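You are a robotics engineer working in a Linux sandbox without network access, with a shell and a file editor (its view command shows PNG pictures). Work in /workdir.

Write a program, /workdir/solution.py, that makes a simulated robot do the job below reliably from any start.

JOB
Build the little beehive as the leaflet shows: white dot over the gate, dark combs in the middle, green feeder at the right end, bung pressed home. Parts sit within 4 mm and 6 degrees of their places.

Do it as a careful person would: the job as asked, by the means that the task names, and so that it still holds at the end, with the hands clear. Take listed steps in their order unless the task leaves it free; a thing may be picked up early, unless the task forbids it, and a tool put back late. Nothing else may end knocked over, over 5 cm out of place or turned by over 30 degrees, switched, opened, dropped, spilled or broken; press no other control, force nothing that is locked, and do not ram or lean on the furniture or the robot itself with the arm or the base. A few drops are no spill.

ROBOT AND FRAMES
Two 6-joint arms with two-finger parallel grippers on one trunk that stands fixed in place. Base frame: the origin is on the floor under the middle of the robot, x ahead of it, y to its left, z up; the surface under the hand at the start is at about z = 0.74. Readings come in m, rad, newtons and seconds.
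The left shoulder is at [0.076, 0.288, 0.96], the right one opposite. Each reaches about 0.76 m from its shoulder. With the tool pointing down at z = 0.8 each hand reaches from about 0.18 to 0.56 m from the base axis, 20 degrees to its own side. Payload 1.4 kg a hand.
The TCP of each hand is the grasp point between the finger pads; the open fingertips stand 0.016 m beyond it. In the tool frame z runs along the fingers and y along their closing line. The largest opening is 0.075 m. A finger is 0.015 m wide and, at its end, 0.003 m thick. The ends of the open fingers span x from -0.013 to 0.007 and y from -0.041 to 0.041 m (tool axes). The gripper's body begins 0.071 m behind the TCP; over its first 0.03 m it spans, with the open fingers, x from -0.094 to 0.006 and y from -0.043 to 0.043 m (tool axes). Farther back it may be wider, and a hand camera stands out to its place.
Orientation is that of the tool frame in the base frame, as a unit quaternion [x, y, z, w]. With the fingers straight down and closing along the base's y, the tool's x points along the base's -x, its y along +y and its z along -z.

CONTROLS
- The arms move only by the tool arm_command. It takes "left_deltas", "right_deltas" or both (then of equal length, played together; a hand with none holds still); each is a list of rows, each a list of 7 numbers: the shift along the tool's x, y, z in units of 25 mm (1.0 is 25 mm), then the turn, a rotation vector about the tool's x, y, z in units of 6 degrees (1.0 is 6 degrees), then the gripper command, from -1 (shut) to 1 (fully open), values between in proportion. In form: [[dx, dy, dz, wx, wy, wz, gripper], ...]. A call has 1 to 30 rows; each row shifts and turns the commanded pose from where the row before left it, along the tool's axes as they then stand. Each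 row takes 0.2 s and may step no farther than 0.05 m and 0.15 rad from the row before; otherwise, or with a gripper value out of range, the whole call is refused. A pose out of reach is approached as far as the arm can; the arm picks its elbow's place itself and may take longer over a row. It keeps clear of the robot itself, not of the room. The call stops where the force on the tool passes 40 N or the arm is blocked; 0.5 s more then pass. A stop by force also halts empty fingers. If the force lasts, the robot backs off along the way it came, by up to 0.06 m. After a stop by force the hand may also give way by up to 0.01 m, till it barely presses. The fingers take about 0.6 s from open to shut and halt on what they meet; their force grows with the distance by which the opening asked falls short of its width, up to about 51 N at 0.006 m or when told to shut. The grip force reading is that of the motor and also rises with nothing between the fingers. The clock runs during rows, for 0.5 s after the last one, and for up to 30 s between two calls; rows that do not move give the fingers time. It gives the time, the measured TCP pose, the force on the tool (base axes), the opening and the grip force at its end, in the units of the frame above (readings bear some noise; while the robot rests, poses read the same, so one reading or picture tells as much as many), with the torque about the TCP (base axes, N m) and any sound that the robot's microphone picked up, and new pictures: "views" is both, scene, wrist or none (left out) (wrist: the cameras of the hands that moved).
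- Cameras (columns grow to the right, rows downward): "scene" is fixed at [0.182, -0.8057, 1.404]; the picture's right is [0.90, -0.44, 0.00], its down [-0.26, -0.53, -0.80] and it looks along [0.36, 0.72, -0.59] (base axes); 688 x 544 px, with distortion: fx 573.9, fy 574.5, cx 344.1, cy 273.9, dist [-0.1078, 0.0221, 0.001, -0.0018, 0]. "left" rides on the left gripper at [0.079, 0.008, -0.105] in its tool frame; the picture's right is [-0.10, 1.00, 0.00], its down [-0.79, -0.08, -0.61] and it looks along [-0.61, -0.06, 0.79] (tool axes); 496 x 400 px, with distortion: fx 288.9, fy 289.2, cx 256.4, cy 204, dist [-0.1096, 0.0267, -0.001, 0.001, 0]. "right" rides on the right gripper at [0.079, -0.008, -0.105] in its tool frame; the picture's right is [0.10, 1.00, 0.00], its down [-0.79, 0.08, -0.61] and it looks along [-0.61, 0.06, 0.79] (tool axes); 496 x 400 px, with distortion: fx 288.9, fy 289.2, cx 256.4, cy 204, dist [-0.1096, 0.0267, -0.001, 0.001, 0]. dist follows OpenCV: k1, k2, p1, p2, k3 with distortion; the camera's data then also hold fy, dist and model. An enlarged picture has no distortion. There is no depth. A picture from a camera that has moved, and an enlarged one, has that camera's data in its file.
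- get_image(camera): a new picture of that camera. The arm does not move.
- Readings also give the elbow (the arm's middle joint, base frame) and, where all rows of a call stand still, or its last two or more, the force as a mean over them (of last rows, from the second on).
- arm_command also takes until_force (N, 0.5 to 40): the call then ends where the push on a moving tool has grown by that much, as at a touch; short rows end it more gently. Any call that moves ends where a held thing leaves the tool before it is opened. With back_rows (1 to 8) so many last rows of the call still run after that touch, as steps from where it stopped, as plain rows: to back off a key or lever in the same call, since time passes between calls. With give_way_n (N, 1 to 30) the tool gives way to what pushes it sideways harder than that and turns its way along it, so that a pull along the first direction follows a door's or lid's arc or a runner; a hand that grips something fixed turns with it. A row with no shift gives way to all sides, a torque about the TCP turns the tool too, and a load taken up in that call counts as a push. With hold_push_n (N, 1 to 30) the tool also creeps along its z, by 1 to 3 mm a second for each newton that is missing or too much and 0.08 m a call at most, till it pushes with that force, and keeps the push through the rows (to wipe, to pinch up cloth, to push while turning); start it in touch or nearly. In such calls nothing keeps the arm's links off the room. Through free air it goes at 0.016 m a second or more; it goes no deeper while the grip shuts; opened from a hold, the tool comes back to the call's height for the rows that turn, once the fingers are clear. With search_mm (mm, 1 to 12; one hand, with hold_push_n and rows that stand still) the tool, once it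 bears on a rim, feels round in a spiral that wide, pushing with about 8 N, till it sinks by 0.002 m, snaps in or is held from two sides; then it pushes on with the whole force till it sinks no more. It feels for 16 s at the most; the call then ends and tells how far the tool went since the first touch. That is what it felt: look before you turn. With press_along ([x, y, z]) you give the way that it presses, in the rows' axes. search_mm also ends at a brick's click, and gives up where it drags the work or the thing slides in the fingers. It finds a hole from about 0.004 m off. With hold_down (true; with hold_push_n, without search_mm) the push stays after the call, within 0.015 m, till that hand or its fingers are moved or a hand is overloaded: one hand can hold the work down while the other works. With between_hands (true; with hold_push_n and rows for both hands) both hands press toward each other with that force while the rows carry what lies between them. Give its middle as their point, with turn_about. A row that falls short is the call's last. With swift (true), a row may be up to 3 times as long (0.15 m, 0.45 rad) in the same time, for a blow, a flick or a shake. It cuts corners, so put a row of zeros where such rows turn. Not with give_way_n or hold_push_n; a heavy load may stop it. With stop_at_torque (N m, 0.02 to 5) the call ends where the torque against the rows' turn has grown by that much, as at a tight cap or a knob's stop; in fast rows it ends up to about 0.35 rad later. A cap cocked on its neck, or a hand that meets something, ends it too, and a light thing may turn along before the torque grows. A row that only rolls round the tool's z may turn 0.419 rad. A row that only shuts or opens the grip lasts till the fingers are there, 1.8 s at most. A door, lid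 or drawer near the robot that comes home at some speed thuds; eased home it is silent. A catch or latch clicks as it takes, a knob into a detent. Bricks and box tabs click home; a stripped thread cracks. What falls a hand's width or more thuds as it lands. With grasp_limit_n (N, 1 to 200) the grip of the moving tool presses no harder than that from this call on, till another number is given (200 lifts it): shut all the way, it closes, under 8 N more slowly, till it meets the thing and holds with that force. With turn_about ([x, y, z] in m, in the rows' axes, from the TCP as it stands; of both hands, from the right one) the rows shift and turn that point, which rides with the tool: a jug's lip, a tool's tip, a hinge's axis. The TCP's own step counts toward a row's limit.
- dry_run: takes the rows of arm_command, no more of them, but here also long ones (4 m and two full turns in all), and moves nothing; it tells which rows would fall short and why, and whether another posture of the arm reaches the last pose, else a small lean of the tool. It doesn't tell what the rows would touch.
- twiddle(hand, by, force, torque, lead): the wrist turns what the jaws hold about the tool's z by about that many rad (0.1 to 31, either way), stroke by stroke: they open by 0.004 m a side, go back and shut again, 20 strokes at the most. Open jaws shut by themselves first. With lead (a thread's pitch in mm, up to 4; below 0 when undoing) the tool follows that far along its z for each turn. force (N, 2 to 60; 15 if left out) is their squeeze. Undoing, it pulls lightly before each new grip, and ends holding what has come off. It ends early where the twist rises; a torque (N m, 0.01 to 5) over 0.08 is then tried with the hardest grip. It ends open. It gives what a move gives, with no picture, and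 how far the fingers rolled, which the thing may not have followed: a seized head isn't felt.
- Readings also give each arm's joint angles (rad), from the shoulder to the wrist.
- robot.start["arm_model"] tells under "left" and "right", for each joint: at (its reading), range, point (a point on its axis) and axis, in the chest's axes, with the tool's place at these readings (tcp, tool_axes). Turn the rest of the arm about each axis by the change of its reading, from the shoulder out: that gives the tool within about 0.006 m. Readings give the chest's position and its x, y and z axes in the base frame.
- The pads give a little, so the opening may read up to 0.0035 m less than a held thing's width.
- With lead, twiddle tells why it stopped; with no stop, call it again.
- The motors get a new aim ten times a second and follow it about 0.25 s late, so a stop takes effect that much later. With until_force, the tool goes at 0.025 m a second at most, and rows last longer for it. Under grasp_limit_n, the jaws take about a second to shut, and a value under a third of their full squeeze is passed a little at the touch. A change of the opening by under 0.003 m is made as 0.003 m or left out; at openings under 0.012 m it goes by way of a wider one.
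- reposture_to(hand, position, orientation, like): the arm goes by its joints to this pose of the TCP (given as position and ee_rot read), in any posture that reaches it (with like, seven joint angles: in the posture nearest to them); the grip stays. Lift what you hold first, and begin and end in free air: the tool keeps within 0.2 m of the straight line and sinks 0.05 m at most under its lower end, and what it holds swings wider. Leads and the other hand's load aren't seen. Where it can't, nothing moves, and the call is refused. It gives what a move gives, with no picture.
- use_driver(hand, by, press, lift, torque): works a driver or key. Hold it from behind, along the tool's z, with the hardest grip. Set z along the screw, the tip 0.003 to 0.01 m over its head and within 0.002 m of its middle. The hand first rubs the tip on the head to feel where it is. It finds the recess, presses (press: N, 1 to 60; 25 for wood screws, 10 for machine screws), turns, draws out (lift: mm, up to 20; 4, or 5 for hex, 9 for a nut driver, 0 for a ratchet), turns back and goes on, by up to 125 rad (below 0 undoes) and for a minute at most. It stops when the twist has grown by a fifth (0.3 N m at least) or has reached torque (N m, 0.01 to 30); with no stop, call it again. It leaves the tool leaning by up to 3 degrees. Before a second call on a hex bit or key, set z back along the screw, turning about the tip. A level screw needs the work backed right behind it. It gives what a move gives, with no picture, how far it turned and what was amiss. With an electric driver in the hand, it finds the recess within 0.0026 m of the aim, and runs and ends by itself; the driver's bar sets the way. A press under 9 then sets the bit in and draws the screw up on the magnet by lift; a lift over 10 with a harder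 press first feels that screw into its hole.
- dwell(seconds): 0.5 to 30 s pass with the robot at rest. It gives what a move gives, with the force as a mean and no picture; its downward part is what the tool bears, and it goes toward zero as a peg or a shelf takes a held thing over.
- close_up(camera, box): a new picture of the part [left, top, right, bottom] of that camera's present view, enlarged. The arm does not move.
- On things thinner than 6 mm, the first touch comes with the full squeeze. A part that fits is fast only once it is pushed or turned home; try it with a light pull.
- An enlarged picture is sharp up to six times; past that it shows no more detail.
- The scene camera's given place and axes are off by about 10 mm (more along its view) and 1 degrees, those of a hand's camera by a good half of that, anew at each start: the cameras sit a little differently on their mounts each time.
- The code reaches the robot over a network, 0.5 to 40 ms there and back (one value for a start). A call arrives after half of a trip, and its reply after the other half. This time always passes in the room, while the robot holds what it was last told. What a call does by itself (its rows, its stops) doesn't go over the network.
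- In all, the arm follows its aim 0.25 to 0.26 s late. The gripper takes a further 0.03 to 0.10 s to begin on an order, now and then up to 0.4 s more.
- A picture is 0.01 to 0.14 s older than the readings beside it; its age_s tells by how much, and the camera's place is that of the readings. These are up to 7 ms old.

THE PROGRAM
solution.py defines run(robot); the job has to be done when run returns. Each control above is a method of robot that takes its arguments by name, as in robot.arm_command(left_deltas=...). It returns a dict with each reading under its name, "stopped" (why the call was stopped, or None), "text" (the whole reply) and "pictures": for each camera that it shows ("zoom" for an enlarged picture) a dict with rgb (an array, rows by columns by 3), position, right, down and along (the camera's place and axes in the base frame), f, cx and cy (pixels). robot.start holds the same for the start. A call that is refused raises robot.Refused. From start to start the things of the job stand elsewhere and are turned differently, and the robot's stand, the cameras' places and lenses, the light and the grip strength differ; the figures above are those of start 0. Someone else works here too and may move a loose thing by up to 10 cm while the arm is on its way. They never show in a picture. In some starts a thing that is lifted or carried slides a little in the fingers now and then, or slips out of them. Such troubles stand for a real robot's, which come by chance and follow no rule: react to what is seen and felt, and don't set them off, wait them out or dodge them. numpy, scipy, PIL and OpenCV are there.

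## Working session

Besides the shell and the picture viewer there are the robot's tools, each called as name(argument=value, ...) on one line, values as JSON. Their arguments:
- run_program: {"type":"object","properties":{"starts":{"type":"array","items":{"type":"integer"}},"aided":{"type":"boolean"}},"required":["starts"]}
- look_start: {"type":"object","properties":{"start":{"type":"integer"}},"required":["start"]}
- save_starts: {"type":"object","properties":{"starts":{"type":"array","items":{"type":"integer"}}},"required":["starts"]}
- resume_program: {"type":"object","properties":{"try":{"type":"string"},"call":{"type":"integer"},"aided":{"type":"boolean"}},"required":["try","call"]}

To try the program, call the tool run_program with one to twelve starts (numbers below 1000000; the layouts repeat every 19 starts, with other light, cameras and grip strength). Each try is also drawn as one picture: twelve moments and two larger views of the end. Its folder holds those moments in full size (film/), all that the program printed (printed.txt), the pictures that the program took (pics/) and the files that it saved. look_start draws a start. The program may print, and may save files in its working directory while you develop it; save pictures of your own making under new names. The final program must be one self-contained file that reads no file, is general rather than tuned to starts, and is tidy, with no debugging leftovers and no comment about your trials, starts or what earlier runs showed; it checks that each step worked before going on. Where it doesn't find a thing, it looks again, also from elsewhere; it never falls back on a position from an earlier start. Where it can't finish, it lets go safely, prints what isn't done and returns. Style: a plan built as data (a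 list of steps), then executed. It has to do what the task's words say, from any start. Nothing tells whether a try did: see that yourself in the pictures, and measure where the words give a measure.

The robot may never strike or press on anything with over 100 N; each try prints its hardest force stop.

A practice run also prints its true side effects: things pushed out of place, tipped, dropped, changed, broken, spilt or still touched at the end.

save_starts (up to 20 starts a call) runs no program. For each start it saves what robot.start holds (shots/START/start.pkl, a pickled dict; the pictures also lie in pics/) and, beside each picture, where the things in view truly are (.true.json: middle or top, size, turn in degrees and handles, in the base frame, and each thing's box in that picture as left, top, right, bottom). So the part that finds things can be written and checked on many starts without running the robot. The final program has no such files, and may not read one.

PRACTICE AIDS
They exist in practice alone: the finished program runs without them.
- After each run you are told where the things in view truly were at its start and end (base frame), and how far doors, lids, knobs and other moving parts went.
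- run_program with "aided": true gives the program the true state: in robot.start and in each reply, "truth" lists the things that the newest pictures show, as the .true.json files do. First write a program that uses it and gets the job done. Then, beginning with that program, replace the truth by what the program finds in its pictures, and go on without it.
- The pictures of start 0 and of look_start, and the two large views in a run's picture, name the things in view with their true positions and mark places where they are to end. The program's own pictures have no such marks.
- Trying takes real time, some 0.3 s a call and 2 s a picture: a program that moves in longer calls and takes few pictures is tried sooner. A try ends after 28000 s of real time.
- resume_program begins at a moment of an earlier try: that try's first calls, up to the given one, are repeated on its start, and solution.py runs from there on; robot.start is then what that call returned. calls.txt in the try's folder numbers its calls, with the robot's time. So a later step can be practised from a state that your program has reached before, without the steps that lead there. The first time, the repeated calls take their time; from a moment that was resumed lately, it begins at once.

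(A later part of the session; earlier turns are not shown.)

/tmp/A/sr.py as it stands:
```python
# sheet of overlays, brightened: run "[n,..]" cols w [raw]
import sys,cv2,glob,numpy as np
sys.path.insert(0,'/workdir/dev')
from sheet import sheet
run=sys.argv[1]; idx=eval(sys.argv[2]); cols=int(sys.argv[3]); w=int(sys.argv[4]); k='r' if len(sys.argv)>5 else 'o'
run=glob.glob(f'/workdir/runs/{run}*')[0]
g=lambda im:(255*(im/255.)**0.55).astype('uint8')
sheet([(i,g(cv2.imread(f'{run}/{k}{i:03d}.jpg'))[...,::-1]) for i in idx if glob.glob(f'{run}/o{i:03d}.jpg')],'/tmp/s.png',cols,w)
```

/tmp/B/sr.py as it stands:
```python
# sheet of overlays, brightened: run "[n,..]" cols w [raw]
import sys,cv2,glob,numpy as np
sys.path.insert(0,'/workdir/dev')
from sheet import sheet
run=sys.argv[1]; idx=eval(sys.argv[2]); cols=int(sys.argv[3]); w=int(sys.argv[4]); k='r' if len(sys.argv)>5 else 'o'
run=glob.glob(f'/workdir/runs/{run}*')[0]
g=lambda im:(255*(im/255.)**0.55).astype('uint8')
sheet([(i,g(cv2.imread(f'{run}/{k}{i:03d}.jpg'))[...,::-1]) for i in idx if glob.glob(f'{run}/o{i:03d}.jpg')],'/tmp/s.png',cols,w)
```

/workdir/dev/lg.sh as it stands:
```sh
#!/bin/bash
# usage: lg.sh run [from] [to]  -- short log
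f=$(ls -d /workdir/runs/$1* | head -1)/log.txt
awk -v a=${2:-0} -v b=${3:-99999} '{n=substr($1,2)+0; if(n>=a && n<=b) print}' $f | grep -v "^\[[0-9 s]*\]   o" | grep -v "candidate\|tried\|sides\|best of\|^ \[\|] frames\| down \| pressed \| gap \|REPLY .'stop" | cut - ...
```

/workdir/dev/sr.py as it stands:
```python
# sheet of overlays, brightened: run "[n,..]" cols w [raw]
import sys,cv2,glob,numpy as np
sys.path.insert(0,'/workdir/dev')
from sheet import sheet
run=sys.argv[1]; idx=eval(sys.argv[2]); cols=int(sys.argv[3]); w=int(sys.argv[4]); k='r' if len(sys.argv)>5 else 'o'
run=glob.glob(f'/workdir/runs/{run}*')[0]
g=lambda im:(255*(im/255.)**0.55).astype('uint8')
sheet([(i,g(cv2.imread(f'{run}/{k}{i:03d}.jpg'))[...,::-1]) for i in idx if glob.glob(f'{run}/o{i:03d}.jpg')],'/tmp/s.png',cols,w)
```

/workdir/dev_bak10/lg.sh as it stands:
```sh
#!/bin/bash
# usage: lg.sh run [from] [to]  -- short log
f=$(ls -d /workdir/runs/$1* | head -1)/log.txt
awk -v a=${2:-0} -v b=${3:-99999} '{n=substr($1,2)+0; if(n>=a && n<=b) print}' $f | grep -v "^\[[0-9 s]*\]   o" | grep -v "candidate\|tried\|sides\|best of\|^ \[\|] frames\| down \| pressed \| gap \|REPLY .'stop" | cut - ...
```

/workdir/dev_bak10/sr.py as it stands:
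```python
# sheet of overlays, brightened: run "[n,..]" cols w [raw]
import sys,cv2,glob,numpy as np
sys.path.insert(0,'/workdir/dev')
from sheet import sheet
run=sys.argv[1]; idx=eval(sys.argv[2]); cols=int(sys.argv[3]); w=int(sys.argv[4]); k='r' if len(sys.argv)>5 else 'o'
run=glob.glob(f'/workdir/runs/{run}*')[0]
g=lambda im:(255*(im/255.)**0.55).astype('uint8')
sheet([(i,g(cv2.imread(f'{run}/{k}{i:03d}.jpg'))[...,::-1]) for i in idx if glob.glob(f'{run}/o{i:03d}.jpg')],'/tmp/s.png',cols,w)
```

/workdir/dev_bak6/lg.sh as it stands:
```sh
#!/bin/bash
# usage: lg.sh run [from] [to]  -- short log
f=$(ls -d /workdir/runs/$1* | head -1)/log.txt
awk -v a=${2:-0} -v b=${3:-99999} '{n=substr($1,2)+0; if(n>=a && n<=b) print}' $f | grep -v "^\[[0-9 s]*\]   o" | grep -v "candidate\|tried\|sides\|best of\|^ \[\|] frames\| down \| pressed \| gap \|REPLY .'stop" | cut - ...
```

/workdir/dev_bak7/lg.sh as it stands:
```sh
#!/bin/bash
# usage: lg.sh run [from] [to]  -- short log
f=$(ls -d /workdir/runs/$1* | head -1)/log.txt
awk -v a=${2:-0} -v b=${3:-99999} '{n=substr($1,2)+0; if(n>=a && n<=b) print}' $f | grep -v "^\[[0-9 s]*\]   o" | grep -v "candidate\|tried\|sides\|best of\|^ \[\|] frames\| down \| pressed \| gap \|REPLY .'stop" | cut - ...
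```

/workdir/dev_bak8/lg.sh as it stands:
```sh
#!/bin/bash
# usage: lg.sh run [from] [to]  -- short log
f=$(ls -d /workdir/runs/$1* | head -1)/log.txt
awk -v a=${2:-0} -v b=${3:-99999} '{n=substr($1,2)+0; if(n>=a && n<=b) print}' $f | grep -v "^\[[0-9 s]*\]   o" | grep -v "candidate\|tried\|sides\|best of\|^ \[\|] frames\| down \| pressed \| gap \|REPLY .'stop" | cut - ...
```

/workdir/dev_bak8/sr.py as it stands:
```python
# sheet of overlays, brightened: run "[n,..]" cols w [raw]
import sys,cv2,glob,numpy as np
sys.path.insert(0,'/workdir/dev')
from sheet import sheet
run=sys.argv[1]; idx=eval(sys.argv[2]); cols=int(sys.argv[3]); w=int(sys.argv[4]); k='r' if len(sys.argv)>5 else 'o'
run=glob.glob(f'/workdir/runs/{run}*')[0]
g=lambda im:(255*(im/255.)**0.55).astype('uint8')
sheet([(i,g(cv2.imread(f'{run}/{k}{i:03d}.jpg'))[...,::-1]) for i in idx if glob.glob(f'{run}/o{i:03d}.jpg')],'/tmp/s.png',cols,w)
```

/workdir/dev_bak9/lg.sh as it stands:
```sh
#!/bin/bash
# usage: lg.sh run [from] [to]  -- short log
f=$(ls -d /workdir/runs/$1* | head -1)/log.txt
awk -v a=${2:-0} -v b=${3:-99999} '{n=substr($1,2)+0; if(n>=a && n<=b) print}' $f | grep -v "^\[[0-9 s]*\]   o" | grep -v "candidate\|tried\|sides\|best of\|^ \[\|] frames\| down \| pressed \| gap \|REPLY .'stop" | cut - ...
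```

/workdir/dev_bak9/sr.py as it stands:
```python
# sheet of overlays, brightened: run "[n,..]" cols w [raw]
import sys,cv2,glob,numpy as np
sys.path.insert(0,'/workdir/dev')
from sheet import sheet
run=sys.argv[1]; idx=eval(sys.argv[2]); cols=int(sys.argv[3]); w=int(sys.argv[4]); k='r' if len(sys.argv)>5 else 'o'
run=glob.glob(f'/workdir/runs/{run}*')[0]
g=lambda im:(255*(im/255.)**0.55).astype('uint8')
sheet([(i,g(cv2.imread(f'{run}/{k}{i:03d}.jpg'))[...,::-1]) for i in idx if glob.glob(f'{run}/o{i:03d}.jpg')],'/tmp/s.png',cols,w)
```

```bash
cd /workdir/dev; cat s3_see.py
```

```text
from s2_shape import *  #dev

# ---------------------------------------------------------------- pictures


class Body:
    """Something with a pose (a part, a piece of the robot, a camera), riding on its parent if it has one."""

    def __init__(self, name, shape=None, local=None, parent=None):
        self.name, self.shape, self.local, self.parent = name, shape, local, parent

    @property
    def T(self):
        return self.local if self.parent is None else self.parent.T @ self.local

    @T.setter
    def T(self, T):
        self.local = T if self.parent is None else inv(self.parent.T) @ T

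    def attach(self, parent):
        T = self.T
        self.parent = parent
        self.T = T

    def line(self):
        return [self] + ([] if self.parent is None else self.parent.line())

    def link(self):
        """How the pose follows from the body's share of the filter's state."""
        return np.eye(6)

    def correct(self, change, found):
        self.local = self.local @ nudge(change) if found is None else found


class View:
    """One picture, and the camera that took it."""

    def __init__(self, picture, camera):
        self.camera = camera
        self.rgb = np.ascontiguousarray(picture["rgb"][..., :3])
        self.size = np.array(self.rgb.shape[1::-1])
        self.f = np.array([picture["f"], picture.get("fy", picture["f"])])
        self.c = np.array([picture["cx"], picture["cy"]])
        self.dist = np.array(picture.get("dist", np.zeros(5)), float)
        self.soft = cv2.GaussianBlur(self.rgb.astype(np.float32), (0, 0), 0.7)

    def project(self, P):
        """Pixels and depths of points in the room."""
        Q = apply(inv(self.camera.T), P)
        z = np.maximum(Q[..., 2], 1e-3)
        x, y = np.clip(Q[..., 0] / z, -9, 9), np.clip(Q[..., 1] / z, -9, 9)
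        k1, k2, p1, p2 = self.dist[:4]
        r = x * x + y * y
        k = 1 + k1 * r + k2 * r * r
        u = x * k + 2 * p1 * x * y + p2 * (r + 2 * x * x)
        v = y * k + 2 * p2 * x * y + p1 * (r + 2 * y * y)
        return np.stack([u, v], -1) * self.f + self.c, Q[..., 2]

    def rays(self, uv):
        xy = (np.asarray(uv, float) - self.c) / self.f
        xy = cv2.undistortPoints(xy.reshape(-1, 1, 2), np.eye(3), self.dist).reshape(-1, 2)
        return unit(np.c_[xy, np.ones(len(xy))]) @ self.camera.T[:3, :3].T

    def inside(self, uv, border=2):
        return ((uv >= border) & (uv <= self.size - 1 - border)).all(-1)


# Per material: bounds of log(red/green), log(blue/green) and the brightest channel; usual brightness.
PALETTE = {
    ANY: (-9, 9, -9, 9, 0, 255, 130), TABLE: (0.02, 0.28, -0.32, -0.06, 25, 225, 130),
    PINE: (0.0, 0.34, -0.58, -0.16, 45, 255, 200), BLUE: (-0.65, -0.22, 0.10, 0.5, 20, 255, 170),
    YELLOW: (0.0, 0.32, -1.2, -0.45, 40, 255, 180), RED: (0.7, 1.8, -0.35, 0.15, 40, 255, 100),
    GREEN: (-0.85, -0.2, -0.7, -0.15, 5, 230, 125), DARK: (0.2, 0.62, -0.55, -0.08, 5, 135, 60),
    TEAK: (0.28, 0.62, -0.52, -0.26, 30, 220, 115), WHITE: (-0.08, 0.08, -0.08, 0.08, 110, 255, 250),
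    BLACK: (-0.16, 0.08, -0.1, 0.18, 0, 115, 50), WAX: (0.03, 0.45, -1.05, -0.42, 15, 255, 140),
    CORK: (0.1, 0.45, -0.7, -0.25, 30, 230, 130), BAR: (-0.85, 0.62, -0.7, -0.08, 5, 255, 130)}
BOUNDS = np.array([PALETTE[k][:6] for k in range(len(PALETTE))], np.float32)
ALBEDO = np.array([PALETTE[k][6] for k in range(len(PALETTE))], np.float32)


def tones(colour):
    c = np.log(colour + 12)
    return c[..., 0] - c[..., 1], c[..., 2] - c[..., 1], colour.max(-1)


def suits(tone, stuff):
    """How well colours suit a material, from 0 to 1."""
    bounds, off, hue = BOUNDS[stuff], 0.0, np.maximum(0.07, 7 / (tone[2] + 12))
    for k, slack in enumerate((hue, hue, 25.0)):
        off = off + (np.maximum(np.maximum(bounds[..., 2 * k] - tone[k], tone[k] - bounds[..., 2 * k + 1]), 0) / slack) ** 2
    return np.exp(-off)


def sample(image, uv):
    """Bilinear lookup at pixels of shape (n, m, 2)."""
    uv = uv.astype(np.float32)
    return cv2.remap(image, uv[..., 0], uv[..., 1], cv2.INTER_LINEAR, borderMode=cv2.BORDER_REPLICATE)


def cast(origin, rays, bodies, own=None):
    """Distance, material, normal and body of what each ray meets first; ties go to `own`. No camera sees itself."""
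    n = len(rays)
    best, stuff, normal, who = np.full(n, np.inf), np.full(n, ANY), np.tile(UP, (n, 1)), np.full(n, -1)
    for index, body in enumerate(bodies):
        shape, R = body.shape, body.T[:3, :3]
        o, d = (origin - body.T[:3, 3]) @ R, rays @ R
        with np.errstate(divide="ignore", invalid="ignore"):
            a, b = (shape.lo - 1e-4 - o) / d, (shape.hi + 1e-4 - o) / d
        near = np.nonzero(np.maximum(np.minimum(a, b).max(1), 0) < np.maximum(a, b).min(1))[0]
        if len(near) and o.any():
            t, face = shape.hit(o, d[near])
            t = t + (0.0 if own is None or body is own else 0.003)
            first = t < best[near]
            near, face = near[first], face[first]
            best[near], stuff[near], who[near] = t[first], shape.stuff[face], index
            normal[near] = shape.planes[face, :3] @ R.T
    return best, stuff, normal, who


class Edges:
    """Points on the edges of a body that a view should show, with what lies on either side."""

    def __init__(self, view, body, bodies, pitch=6.0, most=450):
        self.view, self.body = view, body
        shape, R, eye = body.shape, body.T[:3, :3], view.camera.T[:3, 3]
        P = apply(body.T, shape.points)
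        facing = np.einsum("nij,nj->ni", shape.normals, (eye - P) @ R) > 0
        smooth = (shape.normals[:, 0] * shape.normals[:, 1]).sum(1) > 0.9
        uv, z = view.project(P)
        i = np.nonzero(facing.any(1) & ~(smooth & facing.all(1)) & (z > 0.02) & view.inside(uv, 4))[0]
        step = view.project(P[i] + 1e-4 * shape.tangent[i] @ R.T)[0] - uv[i]
        pixels = np.linalg.norm(step, axis=1) * 1e4
        density = np.minimum(pixels * shape.spacing / pitch, 1.0) * (shape.to_end[i] * pixels > 1.5)
        density *= min(1.0, 2.0 * most / max(density.sum(), 1))
        chosen = np.diff(np.floor(np.cumsum(density) + 0.5), prepend=0) > 0
        i, tangent = i[chosen], unit(step[chosen])
        normal = np.c_[tangent[:, 1], -tangent[:, 0]]
        ray = P[i] - eye
        reach = np.linalg.norm(ray, axis=1)
        aside = 4e-5 * unit(np.cross(shape.tangent[i] @ R.T, ray))
        aside *= np.sign(((view.project(P[i] + aside)[0] - uv[i]) * normal).sum(1))[:, None]
        t, stuff, face, who = (a.reshape(2, len(i), *a.shape[1:]) for a in
                               cast(eye, unit(np.vstack([ray - aside, ray + aside])), bodies, body))
        on = np.abs(t - reach) < 0.0008
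        real = (stuff[0] != stuff[1]) | ((face[0] * face[1]).sum(1) < 0.9) | ~on.all(0)
        seen = on.any(0) & (t.min(0) > reach - 0.0008) & real
        self.index, self.normal, self.uv = i[seen], normal[seen], uv[i[seen]]
        self.points = shape.points[self.index]
        self.stuff, self.face, self.outward = stuff[:, seen], face[:, seen], (1.0 * on[0] - on[1])[seen]
        self.length = (shape.spacing / density[chosen])[seen]
        self.count = len(self.index)

    def match(self, span, keep=5):
        """Finds the likeliest picture edges along each point's normal."""
        view = self.view
        s = np.arange(-span - 3, span + 4)
        line = self.uv[:, None] + s[None, :, None] * self.normal[:, None]
        along = 1.5 * np.c_[-self.normal[:, 1], self.normal[:, 0]][:, None]
        colour = (sample(view.soft, line - along) + sample(view.soft, line) + sample(view.soft, line + along)) / 3
        slope = np.linalg.norm(colour[:, 2:] - colour[:, :-2], axis=2)
        before, middle, after = slope[:, 1:-3], slope[:, 2:-2], slope[:, 3:-1]
        behind, ahead = (colour[:, :-6] + colour[:, 1:-5]) / 2, (colour[:, 6:] + colour[:, 5:-1]) / 2
        contrast = middle / (np.linalg.norm(colour[:, 3:-3], axis=2) + 40)
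        score = contrast ** 2 / (contrast ** 2 + 0.05 ** 2)
        score *= (middle >= before) & (middle > after) & view.inside(line[:, 3:-3], 1)
        score *= self.likeness(behind, ahead)
        place = s[3:-3] + 0.5 * (before - after) / np.minimum(before - 2 * middle + after, -1e-6)
        order = np.argsort(-score, axis=1)[:, :keep]
        self.score = np.take_along_axis(score, order, 1)
        self.place = np.where(self.score > 0, np.take_along_axis(place, order, 1), 0.0)
        self.lit = colour[:, span:span + 7].max((1, 2)) > 45

    def likeness(self, behind, ahead):
        """How well the colours on the two sides suit what should lie there; any background may be in deep shade."""
        sides = (tones(behind), tones(ahead))
        shade = [np.clip((40 - sides[k][2]) / 12, 0, 0.8) * (self.outward == 2 * k - 1)[:, None] for k in (0, 1)]
        own = [np.maximum(suits(sides[k], self.stuff[k][:, None]), shade[k]) for k in (0, 1)]
        result = np.ones(behind.shape[:2])
        for k in (0, 1):
            other = self.stuff[1 - k]
            rare = np.select([np.isin(other, (ANY, PINE, TABLE)), other == YELLOW], [0.0, 0.96], 0.8)[:, None]
            result *= np.where((self.stuff[k] == ANY)[:, None], 1 - rare * suits(sides[k], other[:, None]), 0.12 + 0.88 * own[k])
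        light = np.log(ALBEDO[self.stuff] * (0.7 + 0.3 * np.clip(self.face[..., 2], 0, 1)))
        expected = np.where((self.stuff == ANY).any(0), 0.0, light[1] - light[0])[:, None]
        wrong = (np.abs(expected) > 0.22) & (expected * (ahead.sum(2) - behind.sum(2)) < 0) & (sum(shade) < 0.4)
        return result * np.where(wrong, 0.15, 1.0)

    def offsets(self):
        """How far each point has moved along its normal since it was matched."""
        uv = self.view.project(apply(self.body.T, self.points))[0]
        return ((uv - self.uv) * self.normal).sum(1)

    def pull(self, sigma):
        """Miss of each point in pixels and its weight, blending the candidates within sigma."""
        miss = self.place - self.offsets()[:, None]
        w = self.score * np.exp(-0.5 * (miss / sigma) ** 2)
        total = w.sum(1)
        return (w * miss).sum(1) / (total + 1e-9), total / (total + 0.15)

    def gradient(self):
        """Pixels along the normal per metre that each point moves in the room, and the points."""
        P = apply(self.body.T, self.points)
        uv = self.view.project(P[:, None] + 1e-5 * np.vstack([np.zeros(3), np.eye(3)]))[0]
        return ((uv[:, 1:] - uv[:, :1]) * self.normal[:, None]).sum(2) * 1e5, P


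def spread(mm, deg):
    """Covariance of a pose in its own axes, from standard deviations."""
    return np.diag(np.r_[np.broadcast_to(mm, 3) / 1000, np.radians(np.broadcast_to(deg, 3))] ** 2)


class Fit:
    """Moves free bodies till the edges of the shown ones lie on the edges in the pictures."""

    def __init__(self, views, shown, bodies, free, cov):
        self.views, self.shown, self.bodies, self.free = views, shown, bodies, free
        self.start = [body.local.copy() for body in free]
        self.root = np.linalg.cholesky(cov + 1e-12 * np.eye(len(cov)))
        self.u, self.H, self.edges = np.zeros(len(cov)), np.eye(len(cov)), []

    def place(self, u):
        """Sets the free bodies to a deviation from their start, counted in standard deviations."""
        self.u = u
        for body, start, d in zip(self.free, self.start, (self.root @ u).reshape(-1, 6)):
            body.local = start @ nudge(d)

    def collect(self, share, least, most):
        """Matches edges anew, searching that share of the doubt about each body's place in each picture."""
        self.edges = []
        for view in self.views:
            for body in self.shown:
                edges = Edges(view, body, self.bodies)
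                if edges.count >= 3:
                    edges.A, edges.scale = self.slopes(edges)
                    doubt = np.percentile(np.linalg.norm(edges.A, axis=1), 75)
                    edges.span = int(max(least, 0.001 * np.median(edges.scale), share * min(2.6 * doubt, most)))
                    edges.match(edges.span)
                    self.edges.append(edges)

    def slopes(self, edges):
        """Pixels along each normal per standard deviation of the free bodies, and per metre."""
        g, P = edges.gradient()
        J = np.zeros((edges.count, 6 * len(self.free)))
        riding, looking = edges.body.line(), edges.view.camera.line()
        for k, body in enumerate(self.free):
            sign = (body in riding) - (body in looking)
            if sign:
                T = body.T
                J[:, 6 * k:6 * k + 6] = sign * np.c_[g @ T[:3, :3], np.cross(P - T[:3, 3], g) @ T[:3, :3]]
        return J @ self.root, np.linalg.norm(g, axis=1)

    def vote(self, rng):
        """Tries many places within the doubt and goes to the one that explains the most edges."""
        A, place, score = (np.vstack([getattr(e, name) for e in self.edges]) for name in ("A", "place", "score"))
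        span = np.concatenate([np.full(e.count, e.span) for e in self.edges])
        weight = np.concatenate([np.where(e.stuff[0] != e.stuff[1], 1.0, 0.5) for e in self.edges])
        pick = rng.permutation(len(A))[:500]
        A, place, score, span, weight = A[pick], place[pick], score[pick], span[pick], weight[pick]
        _, size, ways = np.linalg.svd(A, full_matrices=False)
        ways, size = ways[size > 8][:14], size[size > 8][:14]
        if not len(ways):
            return
        A = A @ ways.T

        def rate(U, sigma):
            miss = (place - (U @ A.T)[..., None]).astype(np.float32)
            w = score * np.exp(-0.5 * (miss / sigma[:, None]) ** 2)
            return w.max(2) @ weight - 0.7 * (U * U).sum(1), miss, w

        U = rng.normal(size=(900, len(ways))) * np.linspace(0, 1.4, 900)[:, None]
        U *= np.minimum(1.0, 0.4 * np.linalg.norm(span) / size)
        U = U[np.argsort(-rate(U, np.maximum(2.0, 0.15 * span))[0])[:30]]
        for share in (0.25, 0.2, 0.15, 0.12, 0.09, 0.07, 0.05, 0.03):
            sigma = np.maximum(1.5, share * span)
            _, miss, w = rate(U, sigma)
            total = w.sum(2)
            miss, w = (w * miss).sum(2) / (total + 1e-9), total / (total + 0.15) * weight / sigma ** 2
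            H = (A.T * w[:, None]) @ A + np.eye(len(ways))
            U = U + np.linalg.solve(H, ((w * miss) @ A - U)[..., None])[..., 0]
        self.place(U[rate(U, np.full(len(A), 1.5))[0].argmax()] @ ways)

    def step(self, share):
        """One Gauss-Newton step; candidates count within that share of the searched span.

        Blur and rounded edges let each body look a little swollen or shrunk, which is fitted too.
        """
        H, b = np.eye(len(self.u)), -self.u
        for edges in self.edges:
            sigma = max(1.0, share * edges.span)
            miss, w = edges.pull(sigma)
            w = w * np.minimum(1.0, edges.length / 0.012) / (0.7 * sigma ** 2 + (0.0004 * edges.scale) ** 2)
            swell = edges.outward * np.hypot(0.12, 0.00015 * edges.scale)
            shared, total = edges.A.T @ (w * swell), 1 + w @ swell ** 2
            H = H + edges.A.T @ (edges.A * w[:, None]) - np.outer(shared, shared) / total
            b = b + edges.A.T @ (w * miss) - shared * (w * swell @ miss) / total
        self.H = H
        self.place(self.u + np.linalg.solve(H, b))

    def run(self, span):
        self.collect(1.0, 5, span)
        if self.edges:
            self.vote(np.random.default_rng(0))
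            for share, least, shares in ((0.25, 5, (0.4, 0.3, 0.2, 0.15)), (0.0, 4, (0.3, 0.2, 0.2, 0.2))):
                self.collect(share, least, span)
                for each in shares:
                    self.step(each)
        return self

    def undo(self):
        self.place(0 * self.u)

    def quality(self, body=None, creases=False):
        """The share of the expected outline that was found, and how many points were expected.

        Then the same share for just those edges that tell of the direction in which it is least.
        """
        found, expected = np.zeros((2, 3, 3))
        for edges in self.edges:
            if body in (None, edges.body):
                near = np.abs(edges.place - edges.offsets()[:, None]) < 1.2 + 0.0005 * edges.scale[:, None]
                across = unit(edges.gradient()[0]) * (((edges.stuff[0] != edges.stuff[1]) | creases) & edges.lit)[:, None]
                found += across.T * np.minimum(1.0, 2 * (edges.score * near).max(1)) @ across
                expected += across.T @ across
        least = np.linalg.eigvals(np.linalg.solve(expected + 4 * np.eye(3), found + 4 * np.eye(3))).real.min()
        return np.trace(found) / max(np.trace(expected), 1.0), round(np.trace(expected)), least


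class Belief:
    """A Kalman filter over all that is only roughly known: parts, cameras and the errors of the arms."""

    def __init__(self):
        self.P, self.slots = np.zeros((0, 0)), {}

    def reset(self, body, cov):
        if body not in self.slots:
            self.slots[body] = slice(len(self.P), len(self.P) + len(cov))
            self.P = np.pad(self.P, (0, len(cov)))
        self.fade(body, np.zeros(len(cov)), cov)

    def fade(self, body, keep, cov):
        """Keeps a share of each of a body's errors and adds new doubt."""
        s = self.slots[body]
        self.P[s] *= np.reshape(keep, (-1, 1))
        self.P[:, s] *= keep
        self.P[s, s] += cov

    def links(self, bodies):
        """How the poses of these bodies follow from the filter's state."""
        G = np.zeros((6 * len(bodies), len(self.P)))
        for k, body in enumerate(bodies):
            G[6 * k:6 * k + 6, self.slots[body]] = body.link()
        return G

    def fit(self, views, shown, bodies, span=56):
        involved = [b for body in shown + [view.camera for view in views] for b in body.line()]
        free = [body for body in self.slots if body in involved]
        G = self.links(free)
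        return Fit(views, shown, bodies, free, G @ self.P @ G.T).run(span)

    def absorb(self, fit):
        found = [body.local for body in fit.free]
        fit_u = fit.u
        fit.undo()
        K = np.linalg.solve(fit.root, self.links(fit.free) @ self.P).T
        change = K @ fit_u
        self.P = self.P - K @ (np.eye(len(fit_u)) - np.linalg.inv(fit.H)) @ K.T
        self.P = (self.P + self.P.T) / 2
        for body, s in self.slots.items():
            body.correct(change[s], found[fit.free.index(body)] if body in fit.free else None)
        fit.u = fit_u

    def sway(self, camera, T):
        """How a pose that rides on a camera follows from the filter's state."""
        return np.hstack([adjoint(inv(T) @ body.T) for body in camera.line()]) @ self.links(camera.line())

    def lean(self, J, miss, cov):
        """Goes part of the way to explain a miss, but is no surer for it."""
        change = self.P @ J.T @ np.linalg.solve(J @ self.P @ J.T + cov, miss)
        for body, s in self.slots.items():
            body.correct(change[s], None)
```

```bash
cd /workdir/dev; ./lg.sh 045_start2131 217 377 | cut -c1-170; cat s2_shape.py | sed -n 95,185p
```

```text
[217 465s 512] ROUTE foundation (451,-297,749,89) r45[ 0 28]>(649,-114,770,127) 1.7
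[223 478s 522] at grasp [ 0.4  0.8 -1.3  0.3 -0.  -0.2]
[234 496s 547] aimed [0.8] [ 0.6 -1.5  5.6  0.4 -0.   0. ] | err [0.1 0.5 0.3] t0
[235 499s 549] dipped [  1.9   1.2 -11.4   1.9  -0.8  -0. ] | err [ 0.2  1.1 -0.7] t2
[246 516s 571] aimed [1.1] [-1.  -1.4  8.5  0.5 -0.2  0.2] | err [ 2.5 -0.4 -0.3] t1
[247 518s 574] dipped [ 1.  -0.6 -2.1  1.3 -0.8  0.4] | err [ 2.9 -0.2 -1.8] t1
[248 519s 575] dipped [ 1.8 -1.3 -3.8  1.2 -1.   0.6] | err [ 3.6  0.5 -2.6] t1
[256 530s 590] aimed [0.9] [-0.5 -1.7  9.5 -0.3 -0.5  0.4] | err [ 0.1  1.1 -1.3] t1
[262 538s 600] aimed [0.8] [-1.  -1.2  5.1  0.2 -0.4  0.1] | err [ 3.4 -1.  -0.7] t1
[263 539s 603] dipped [-1.1 -0.8 -1.8  0.6 -0.5  0. ] | err [ 3.5 -0.4 -1.6] t1
[264 540s 604] dipped [-1.3 -1.9 -2.4  0.4 -0.5  0.1] | err [ 3.1 -0.2 -2.2] t1
[269 546s 613] aimed [0.8] [ 0.3 -0.7  5.8  0.3 -0.2  0.1] | err [ 2.  -0.7  0.1] t2
[270 548s 615] dipped [ 1.2  0.4 -2.2  1.  -0.5  0.1] | err [ 2.5  0.  -2. ] t2
[271 549s 617] dipped [ 0.4 -0.2 -2.7  1.  -0.5  0.1] | err [ 1.5  0.8 -2.4] t2
[276 556s 625] aimed [0.8] [ 0.7 -1.3  8.   0.1  0.2 -0. ] | err [ 1.6 -0.3  0.2] t2
[277 557s 627] dipped [ 1.1  0.  -4.6  1.1 -0.1 -0. ] | err [ 1.8 -0.5 -1.3] t2
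[278 558s 628] dipped [ 1.   0.2 -5.3  1.1 -0.2 -0. ] | err [ 2.3  0.4 -2. ] t2
[283 564s 636] aimed [1.] [ 0.3 -0.4  4.1  0.5  0.1  0.1] | err [ 3.2 -0.5  0.3] t2
[284 566s 638] dipped [ 1.   0.2 -2.3  1.  -0.1  0.1] | err [ 3.3 -0.4 -2. ] t2
[285 567s 639] dipped [ 1.   0.3 -4.8  1.1 -0.1  0.2] | err [ 3.3 -0.1 -2.5] t2
[292 577s 650] aimed [0.5] [-0.6 -1.   8.1 -0.2  0.4  0. ] | err [ 4.6 -0.7  0.4] t2
[293 578s 651] dipped [-0.1  0.2 -1.5  0.6  0.   0.1] | err [ 4.2 -0.6 -2.2] t2
[294 580s 653] dipped [-0.9 -1.  -2.4  0.4  0.1 -0. ] | err [ 4.5 -0.4 -2.2] t2
[294 580s 653] MISHAP the foundation does not go in
[304 609s 683] ROUTE foundation (654,-120,924,126) >(649,-114,769,127) 0.9
[315 625s 704] aimed [0.5] [-1.1 -1.3  5.4 -0.1  0.2 -0. ] | err [-0.5  0.4  0.2] t0
[316 627s 706] dipped [-1.  -0.4  0.2  0.3 -0.  -0.1] | err [ 0.2  0.3 -2. ] t0
[317 628s 707] dipped [ -0.3   1.6 -10.5   1.3  -0.4  -0.1] | err [-0.1  0.8 -1.7] t1
[328 645s 725] aimed [1.5] [-0.4 -1.8  7.2 -0.3 -0.2  0.3] | err [ 2.4 -0.7  0.5] t1
[334 653s 733] aimed [0.6] [-1.1 -1.   6.6  0.1 -0.1 -0. ] | err [ 2.4 -0.3 -0.1] t1
[335 655s 735] dipped [ 0.2  0.1 -2.8  0.8 -0.7  0.2] | err [ 2.   0.3 -1.5] t1
[336 656s 737] dipped [ 1.1 -0.8 -4.3  0.7 -0.8  0.3] | err [ 2.8  0.8 -2.1] t1
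[343 665s 748] aimed [0.7] [-1.2 -1.1  4.8  0.   0.1  0. ] | err [2.7 0.4 0.1] t2
[344 667s 750] dipped [-0.6 -0.4 -2.4  0.6 -0.1  0.1] | err [ 2.3 -0.1 -1.2] t2
[345 668s 751] dipped [-0.  -1.  -4.3  0.5 -0.3  0.2] | err [ 2.8  0.6 -2.1] t2
[349 672s 757] aimed [0.5] [-0.6 -1.   8.2 -0.2 -0.   0.1] | err [2.2 0.2 0.5] t2
[350 674s 759] dipped [-0.   0.3 -1.7  0.6 -0.4  0.1] | err [ 1.8  0.5 -1.4] t2
[351 676s 760] dipped [ 0.2 -0.1 -2.2  0.6 -0.4  0.1] | err [ 2.1  0.  -1.9] t2
[357 683s 770] aimed [0.8] [-0.7 -1.3  8.8  0.1  0.   0.1] | err [0.9 0.6 0.1] t2
[358 685s 771] dipped [ 0.2 -2.3 -1.9  0.6 -0.2  0.2] | err [ 2.5  0.7 -2.6] t2
[359 686s 773] dipped [ 0.1 -2.4 -2.7  0.6 -0.2  0.2] | err [ 2.5  0.5 -2.5] t2
[367 697s 785] aimed [0.6] [-1.  -1.   5.2 -0.7  0.5 -0.2] | err [ 2.8 -0.2 -0.5] t3
[368 699s 787] dipped [-0.8  0.6 -5.2  0.2  0.2 -0.2] | err [ 2.   0.4 -1. ] t2
[369 700s 788] dipped [ -1.1   1.5 -13.5   0.8  -0.   -0.2] | err [ 1.2  0.9 -2.2] t2
[376 708s 797] left [ 0.2  0.1 -0.1  0.1 -0.1 -0.1] | err [0.8 0.4 0.6] t0
[377 708s 798] ROUTE foundation (452,-257,749,89) r45[ 0 14]>(629,-87,769,127) 1.1
    post = [block((36.2, 43.6), (-78.5, -57.5), (16, 36), PINE)]
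    for s in (-1, 1):
        cheek = [(4.7, 16), (10.5, 16), (10.5, 36), (6.2, 36), (4.7, 34)]
        post.append(prism(0, (24.2, 36.2), [(-68 + s * y, z) for y, z in cheek], PINE))
    return Shape([block((-131, 131), (-103, 103), (0, 16), PINE), back] + mirrored([side] + post, 0))


def box_shape():
    walls = [block((-104, 104), (67, 73), (0, 110), BLUE), block((-104, 104), (-73, -67), (10, 110), BLUE)]
    walls += mirrored([block((104, 118), (-73, 73), (0, 110), BLUE), block((24.5, 104), (-73, -67), (0, 10), BLUE)], 0)
    teeth = [prism(1, (59, 67), [(x - 7.4, 97), (x + 7.4, 97), (x + 7.4, 107), (x + 4.5, 110), (x - 4.5, 110),
                                 (x - 7.4, 107)], PINE) for x in range(-68, 69, 34)]
    teeth += mirrored([prism(1, (59, 67), [(94.6, 97), (104, 97), (104, 110), (97.5, 110), (94.6, 107)], PINE)], 0)
    ledges = [block((-104, 104), (59, 67), (0, 97), PINE), block((-104, 104), (-67, -59), (10, 97), PINE)]
    dot = prism(1, (-73.3, -72), circle(20.3)[:-1] + [0, 65.4], WHITE)
    return Shape(walls + ledges + mirrored(teeth, 1) + [dot])


def frame_shape(wood, half):
    bars = [block((-9, 9), (-66, 66), (85, 97), wood), block((-7, 7), (-48, 48), (0, 6), wood)]
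    return Shape(bars + mirrored([block((-7, 7), (48, 55), (0, 85), wood)], 1)
                 + [block((-half, half), (-48, 48), (6, 85), (WAX, wood, wood))])


def any_frame_shape():
    return Shape([block((-9, 9), (-66, 66), (85, 97), BAR), block((-7, 7), (-55, 55), (0, 85), ANY)])


def feeder_shape():
    trough = prism(2, (1.5, 70.5), circle(3.5, 16)[:5] + (7.5, 51.5), GREEN)[0]
    trough = np.vstack([trough * (i, j, 1) for i in (-1, 1) for j in (-1, 1)])
    return Shape([block((-9, 9), (-66, 66), (85, 97), GREEN), (trough, GREEN)]
                 + mirrored([block((-6.8, 6.8), (48, 55), (70.5, 85), GREEN)], 1))


def crown_shape():
    outer, inner = circle(26.2), circle(18)
    collar = [prism(2, (8, 24), [outer[k], outer[k + 1], inner[k + 1], inner[k]], PINE) for k in range(24)]
    return Shape([block((-118, 118), (-73, 73), (0, 8), PINE), prism(2, (7, 8.1), inner[:-1], ANY)] + collar)


def roof_shape():
    return Shape([block((-130.3, 130.3), (-85.3, 85.3), (0.2, 64.8), YELLOW), block((-48.7, 48.7), (-10.2, 10.2), (64, 89.7), DARK)])


def bung_shape():
    return Shape([prism(2, (0, 14), circle(16)[:-1], CORK), prism(2, (14, 30), circle(19)[:-1], DARK)], 0.001)


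def gate_shape():
    return Shape([block((-35, 35), (-4, 4), (10, 38), RED)] + mirrored([block((12, 35), (-4, 4), (0, 10), RED)], 0), 0.001)


def holder_shape():
    return Shape([block((-40, 40), (-22, 22), (0, 6), TEAK)] + mirrored([block((-40, 40), (5.5, 22), (6, 16), TEAK)], 1))


def rack_shape():
    rail = [block((-125, 125), (58.5, 70), (70, 94), TEAK)]
    rail += [block((max(x - 10, -125), min(x + 10, 125)), (58.5, 70), (94, 98), TEAK) for x in range(-123, 124, 41)]
    return Shape(mirrored([block((125, 133), (-70, 70), (0, 96), TEAK)], 0) + mirrored(rail, 1))


def finger_shape(sign):
    cuts = [(16, -5.2, 6.9, 0, 2.8), (-12.3, -25.9, 8.3, 0, 6.6), (-49.7, -64.5, 8.9, 3.7, 21.6), (-66, -80, 9, 4.5, 23)]
    rings = [block((x0, x1), (sign * y0, sign * y1), (z,), BLACK)[0] for z, x0, x1, y0, y1 in cuts]
    shape = Shape([(np.vstack(rings[k:k + 2]), BLACK) for k in range(3)], 0.001)
    shape.to_end[shape.points[:, 2] < -0.056] = 0.0  # the roots of the two fingers differ, so their edges are not sought
    return shape


def palm_shape():
    """The gripper's body and motor."""
    motor = prism(2, (-200, -90), circle(31, 8)[:-1] + [-44, 0], BLACK)
    return Shape([block((-94, 6), (-43, 43), (-92, -64), BLACK), block((-100, -72), (-22, 22), (-118, -92), BLACK), motor], 0.012)


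def camera_shape(mount, lens):
    """A hand camera's housing and stalk in the axes of its lens, from both poses on the hand."""
    cube = apply(mount, block((-12.5, 12.5), (-12.5, 12.5), (-27, -1), BLACK)[0] / 1000) * 1000
    ends = [block((x,), (y - 6, y + 6), (z - 6, z + 6), BLACK)[0] for x, y, z in ((-16, 0, -120), cube.mean(0))]
    return Shape([(apply(inv(lens), P / 1000) * 1000, BLACK) for P in (np.vstack(ends), cube)], 0.012)


def link_shape(length, half, nose):
    return Shape([block((-half - nose, half), (-half, half), (-half, 1000 * length + half), ANY)], 0.04)


def leaflet_shape():
    board = prism(0, (-210, 210), [(-96.5, 0), (-93, 0), (55, 263), (52, 265)], WHITE)
    return Shape([board, block((-210, 210), (-90, 96.5), (0, 2), ANY)], 0.003)
```

```bash
cd /workdir/dev; awk '{n=substr($1,2)+0; if(n>=228 && n<=295) print}' ../runs/045_start2131/log.txt | grep "  o" | cut -c1-200; ./lg.sh 045_start2135 173 243 | grep -c .;  awk '{n=substr($1,2)+0; if(n>=185 && n<=243) print}' ../runs/045_start2135/log.txt | grep "  o" | cut -c1-200
```

```text
[231 494s 542]   o95 fou:0.9/50/0.8 
[234 496s 547]   o97 fou:0.8/35/0.7 
[238 502s 555]   o99 fou:0.9/13/0.9 foun[ 2.2  0.2 -0.   0.3 -1.   0.8] 
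[251 521s 579]   o101 fou:0.9/15/0.9 righ[ 1.1 -2.3 -0.2  0.2  0.   0.2] 
[258 530s 592]   o103 fou:1.0/16/1.0 
[267 542s 609]   o105 fou:0.9/14/0.8 righ[ 1.1 -1.9  0.   0.1 -0.   0.1] 
[274 552s 621]   o107 fou:0.9/16/0.9 
[281 560s 632]   o109 fou:0.8/14/0.8 
[288 569s 643]   o111 fou:0.9/19/0.9 
23
[187 498s 446]   o83 com:0.9/267/0.8 righ[ 1.9  2.   0.3  0.   0.2 -0.4] 
[190 500s 450]   o85 com:0.9/257/0.9 
[195 508s 460]   o87 com:0.8/113/0.8 
[205 522s 476]   o89 com:0.8/108/0.7 
[210 528s 483]   o91 com:0.8/111/0.7 
[217 537s 491]   o93 com:0.8/99/0.7 
[230 556s 512]   o95 com:0.8/113/0.8 righ[ 0.4  2.1 -0.4 -0.1  0.1 -0.1] 
[236 564s 520]   o97 com:0.8/107/0.8 
```

```bash
cd /workdir/dev; python3 sr.py 045_start2131 "[97,98,99,100,111,112]" 2 750
```

```text
(no output)
```

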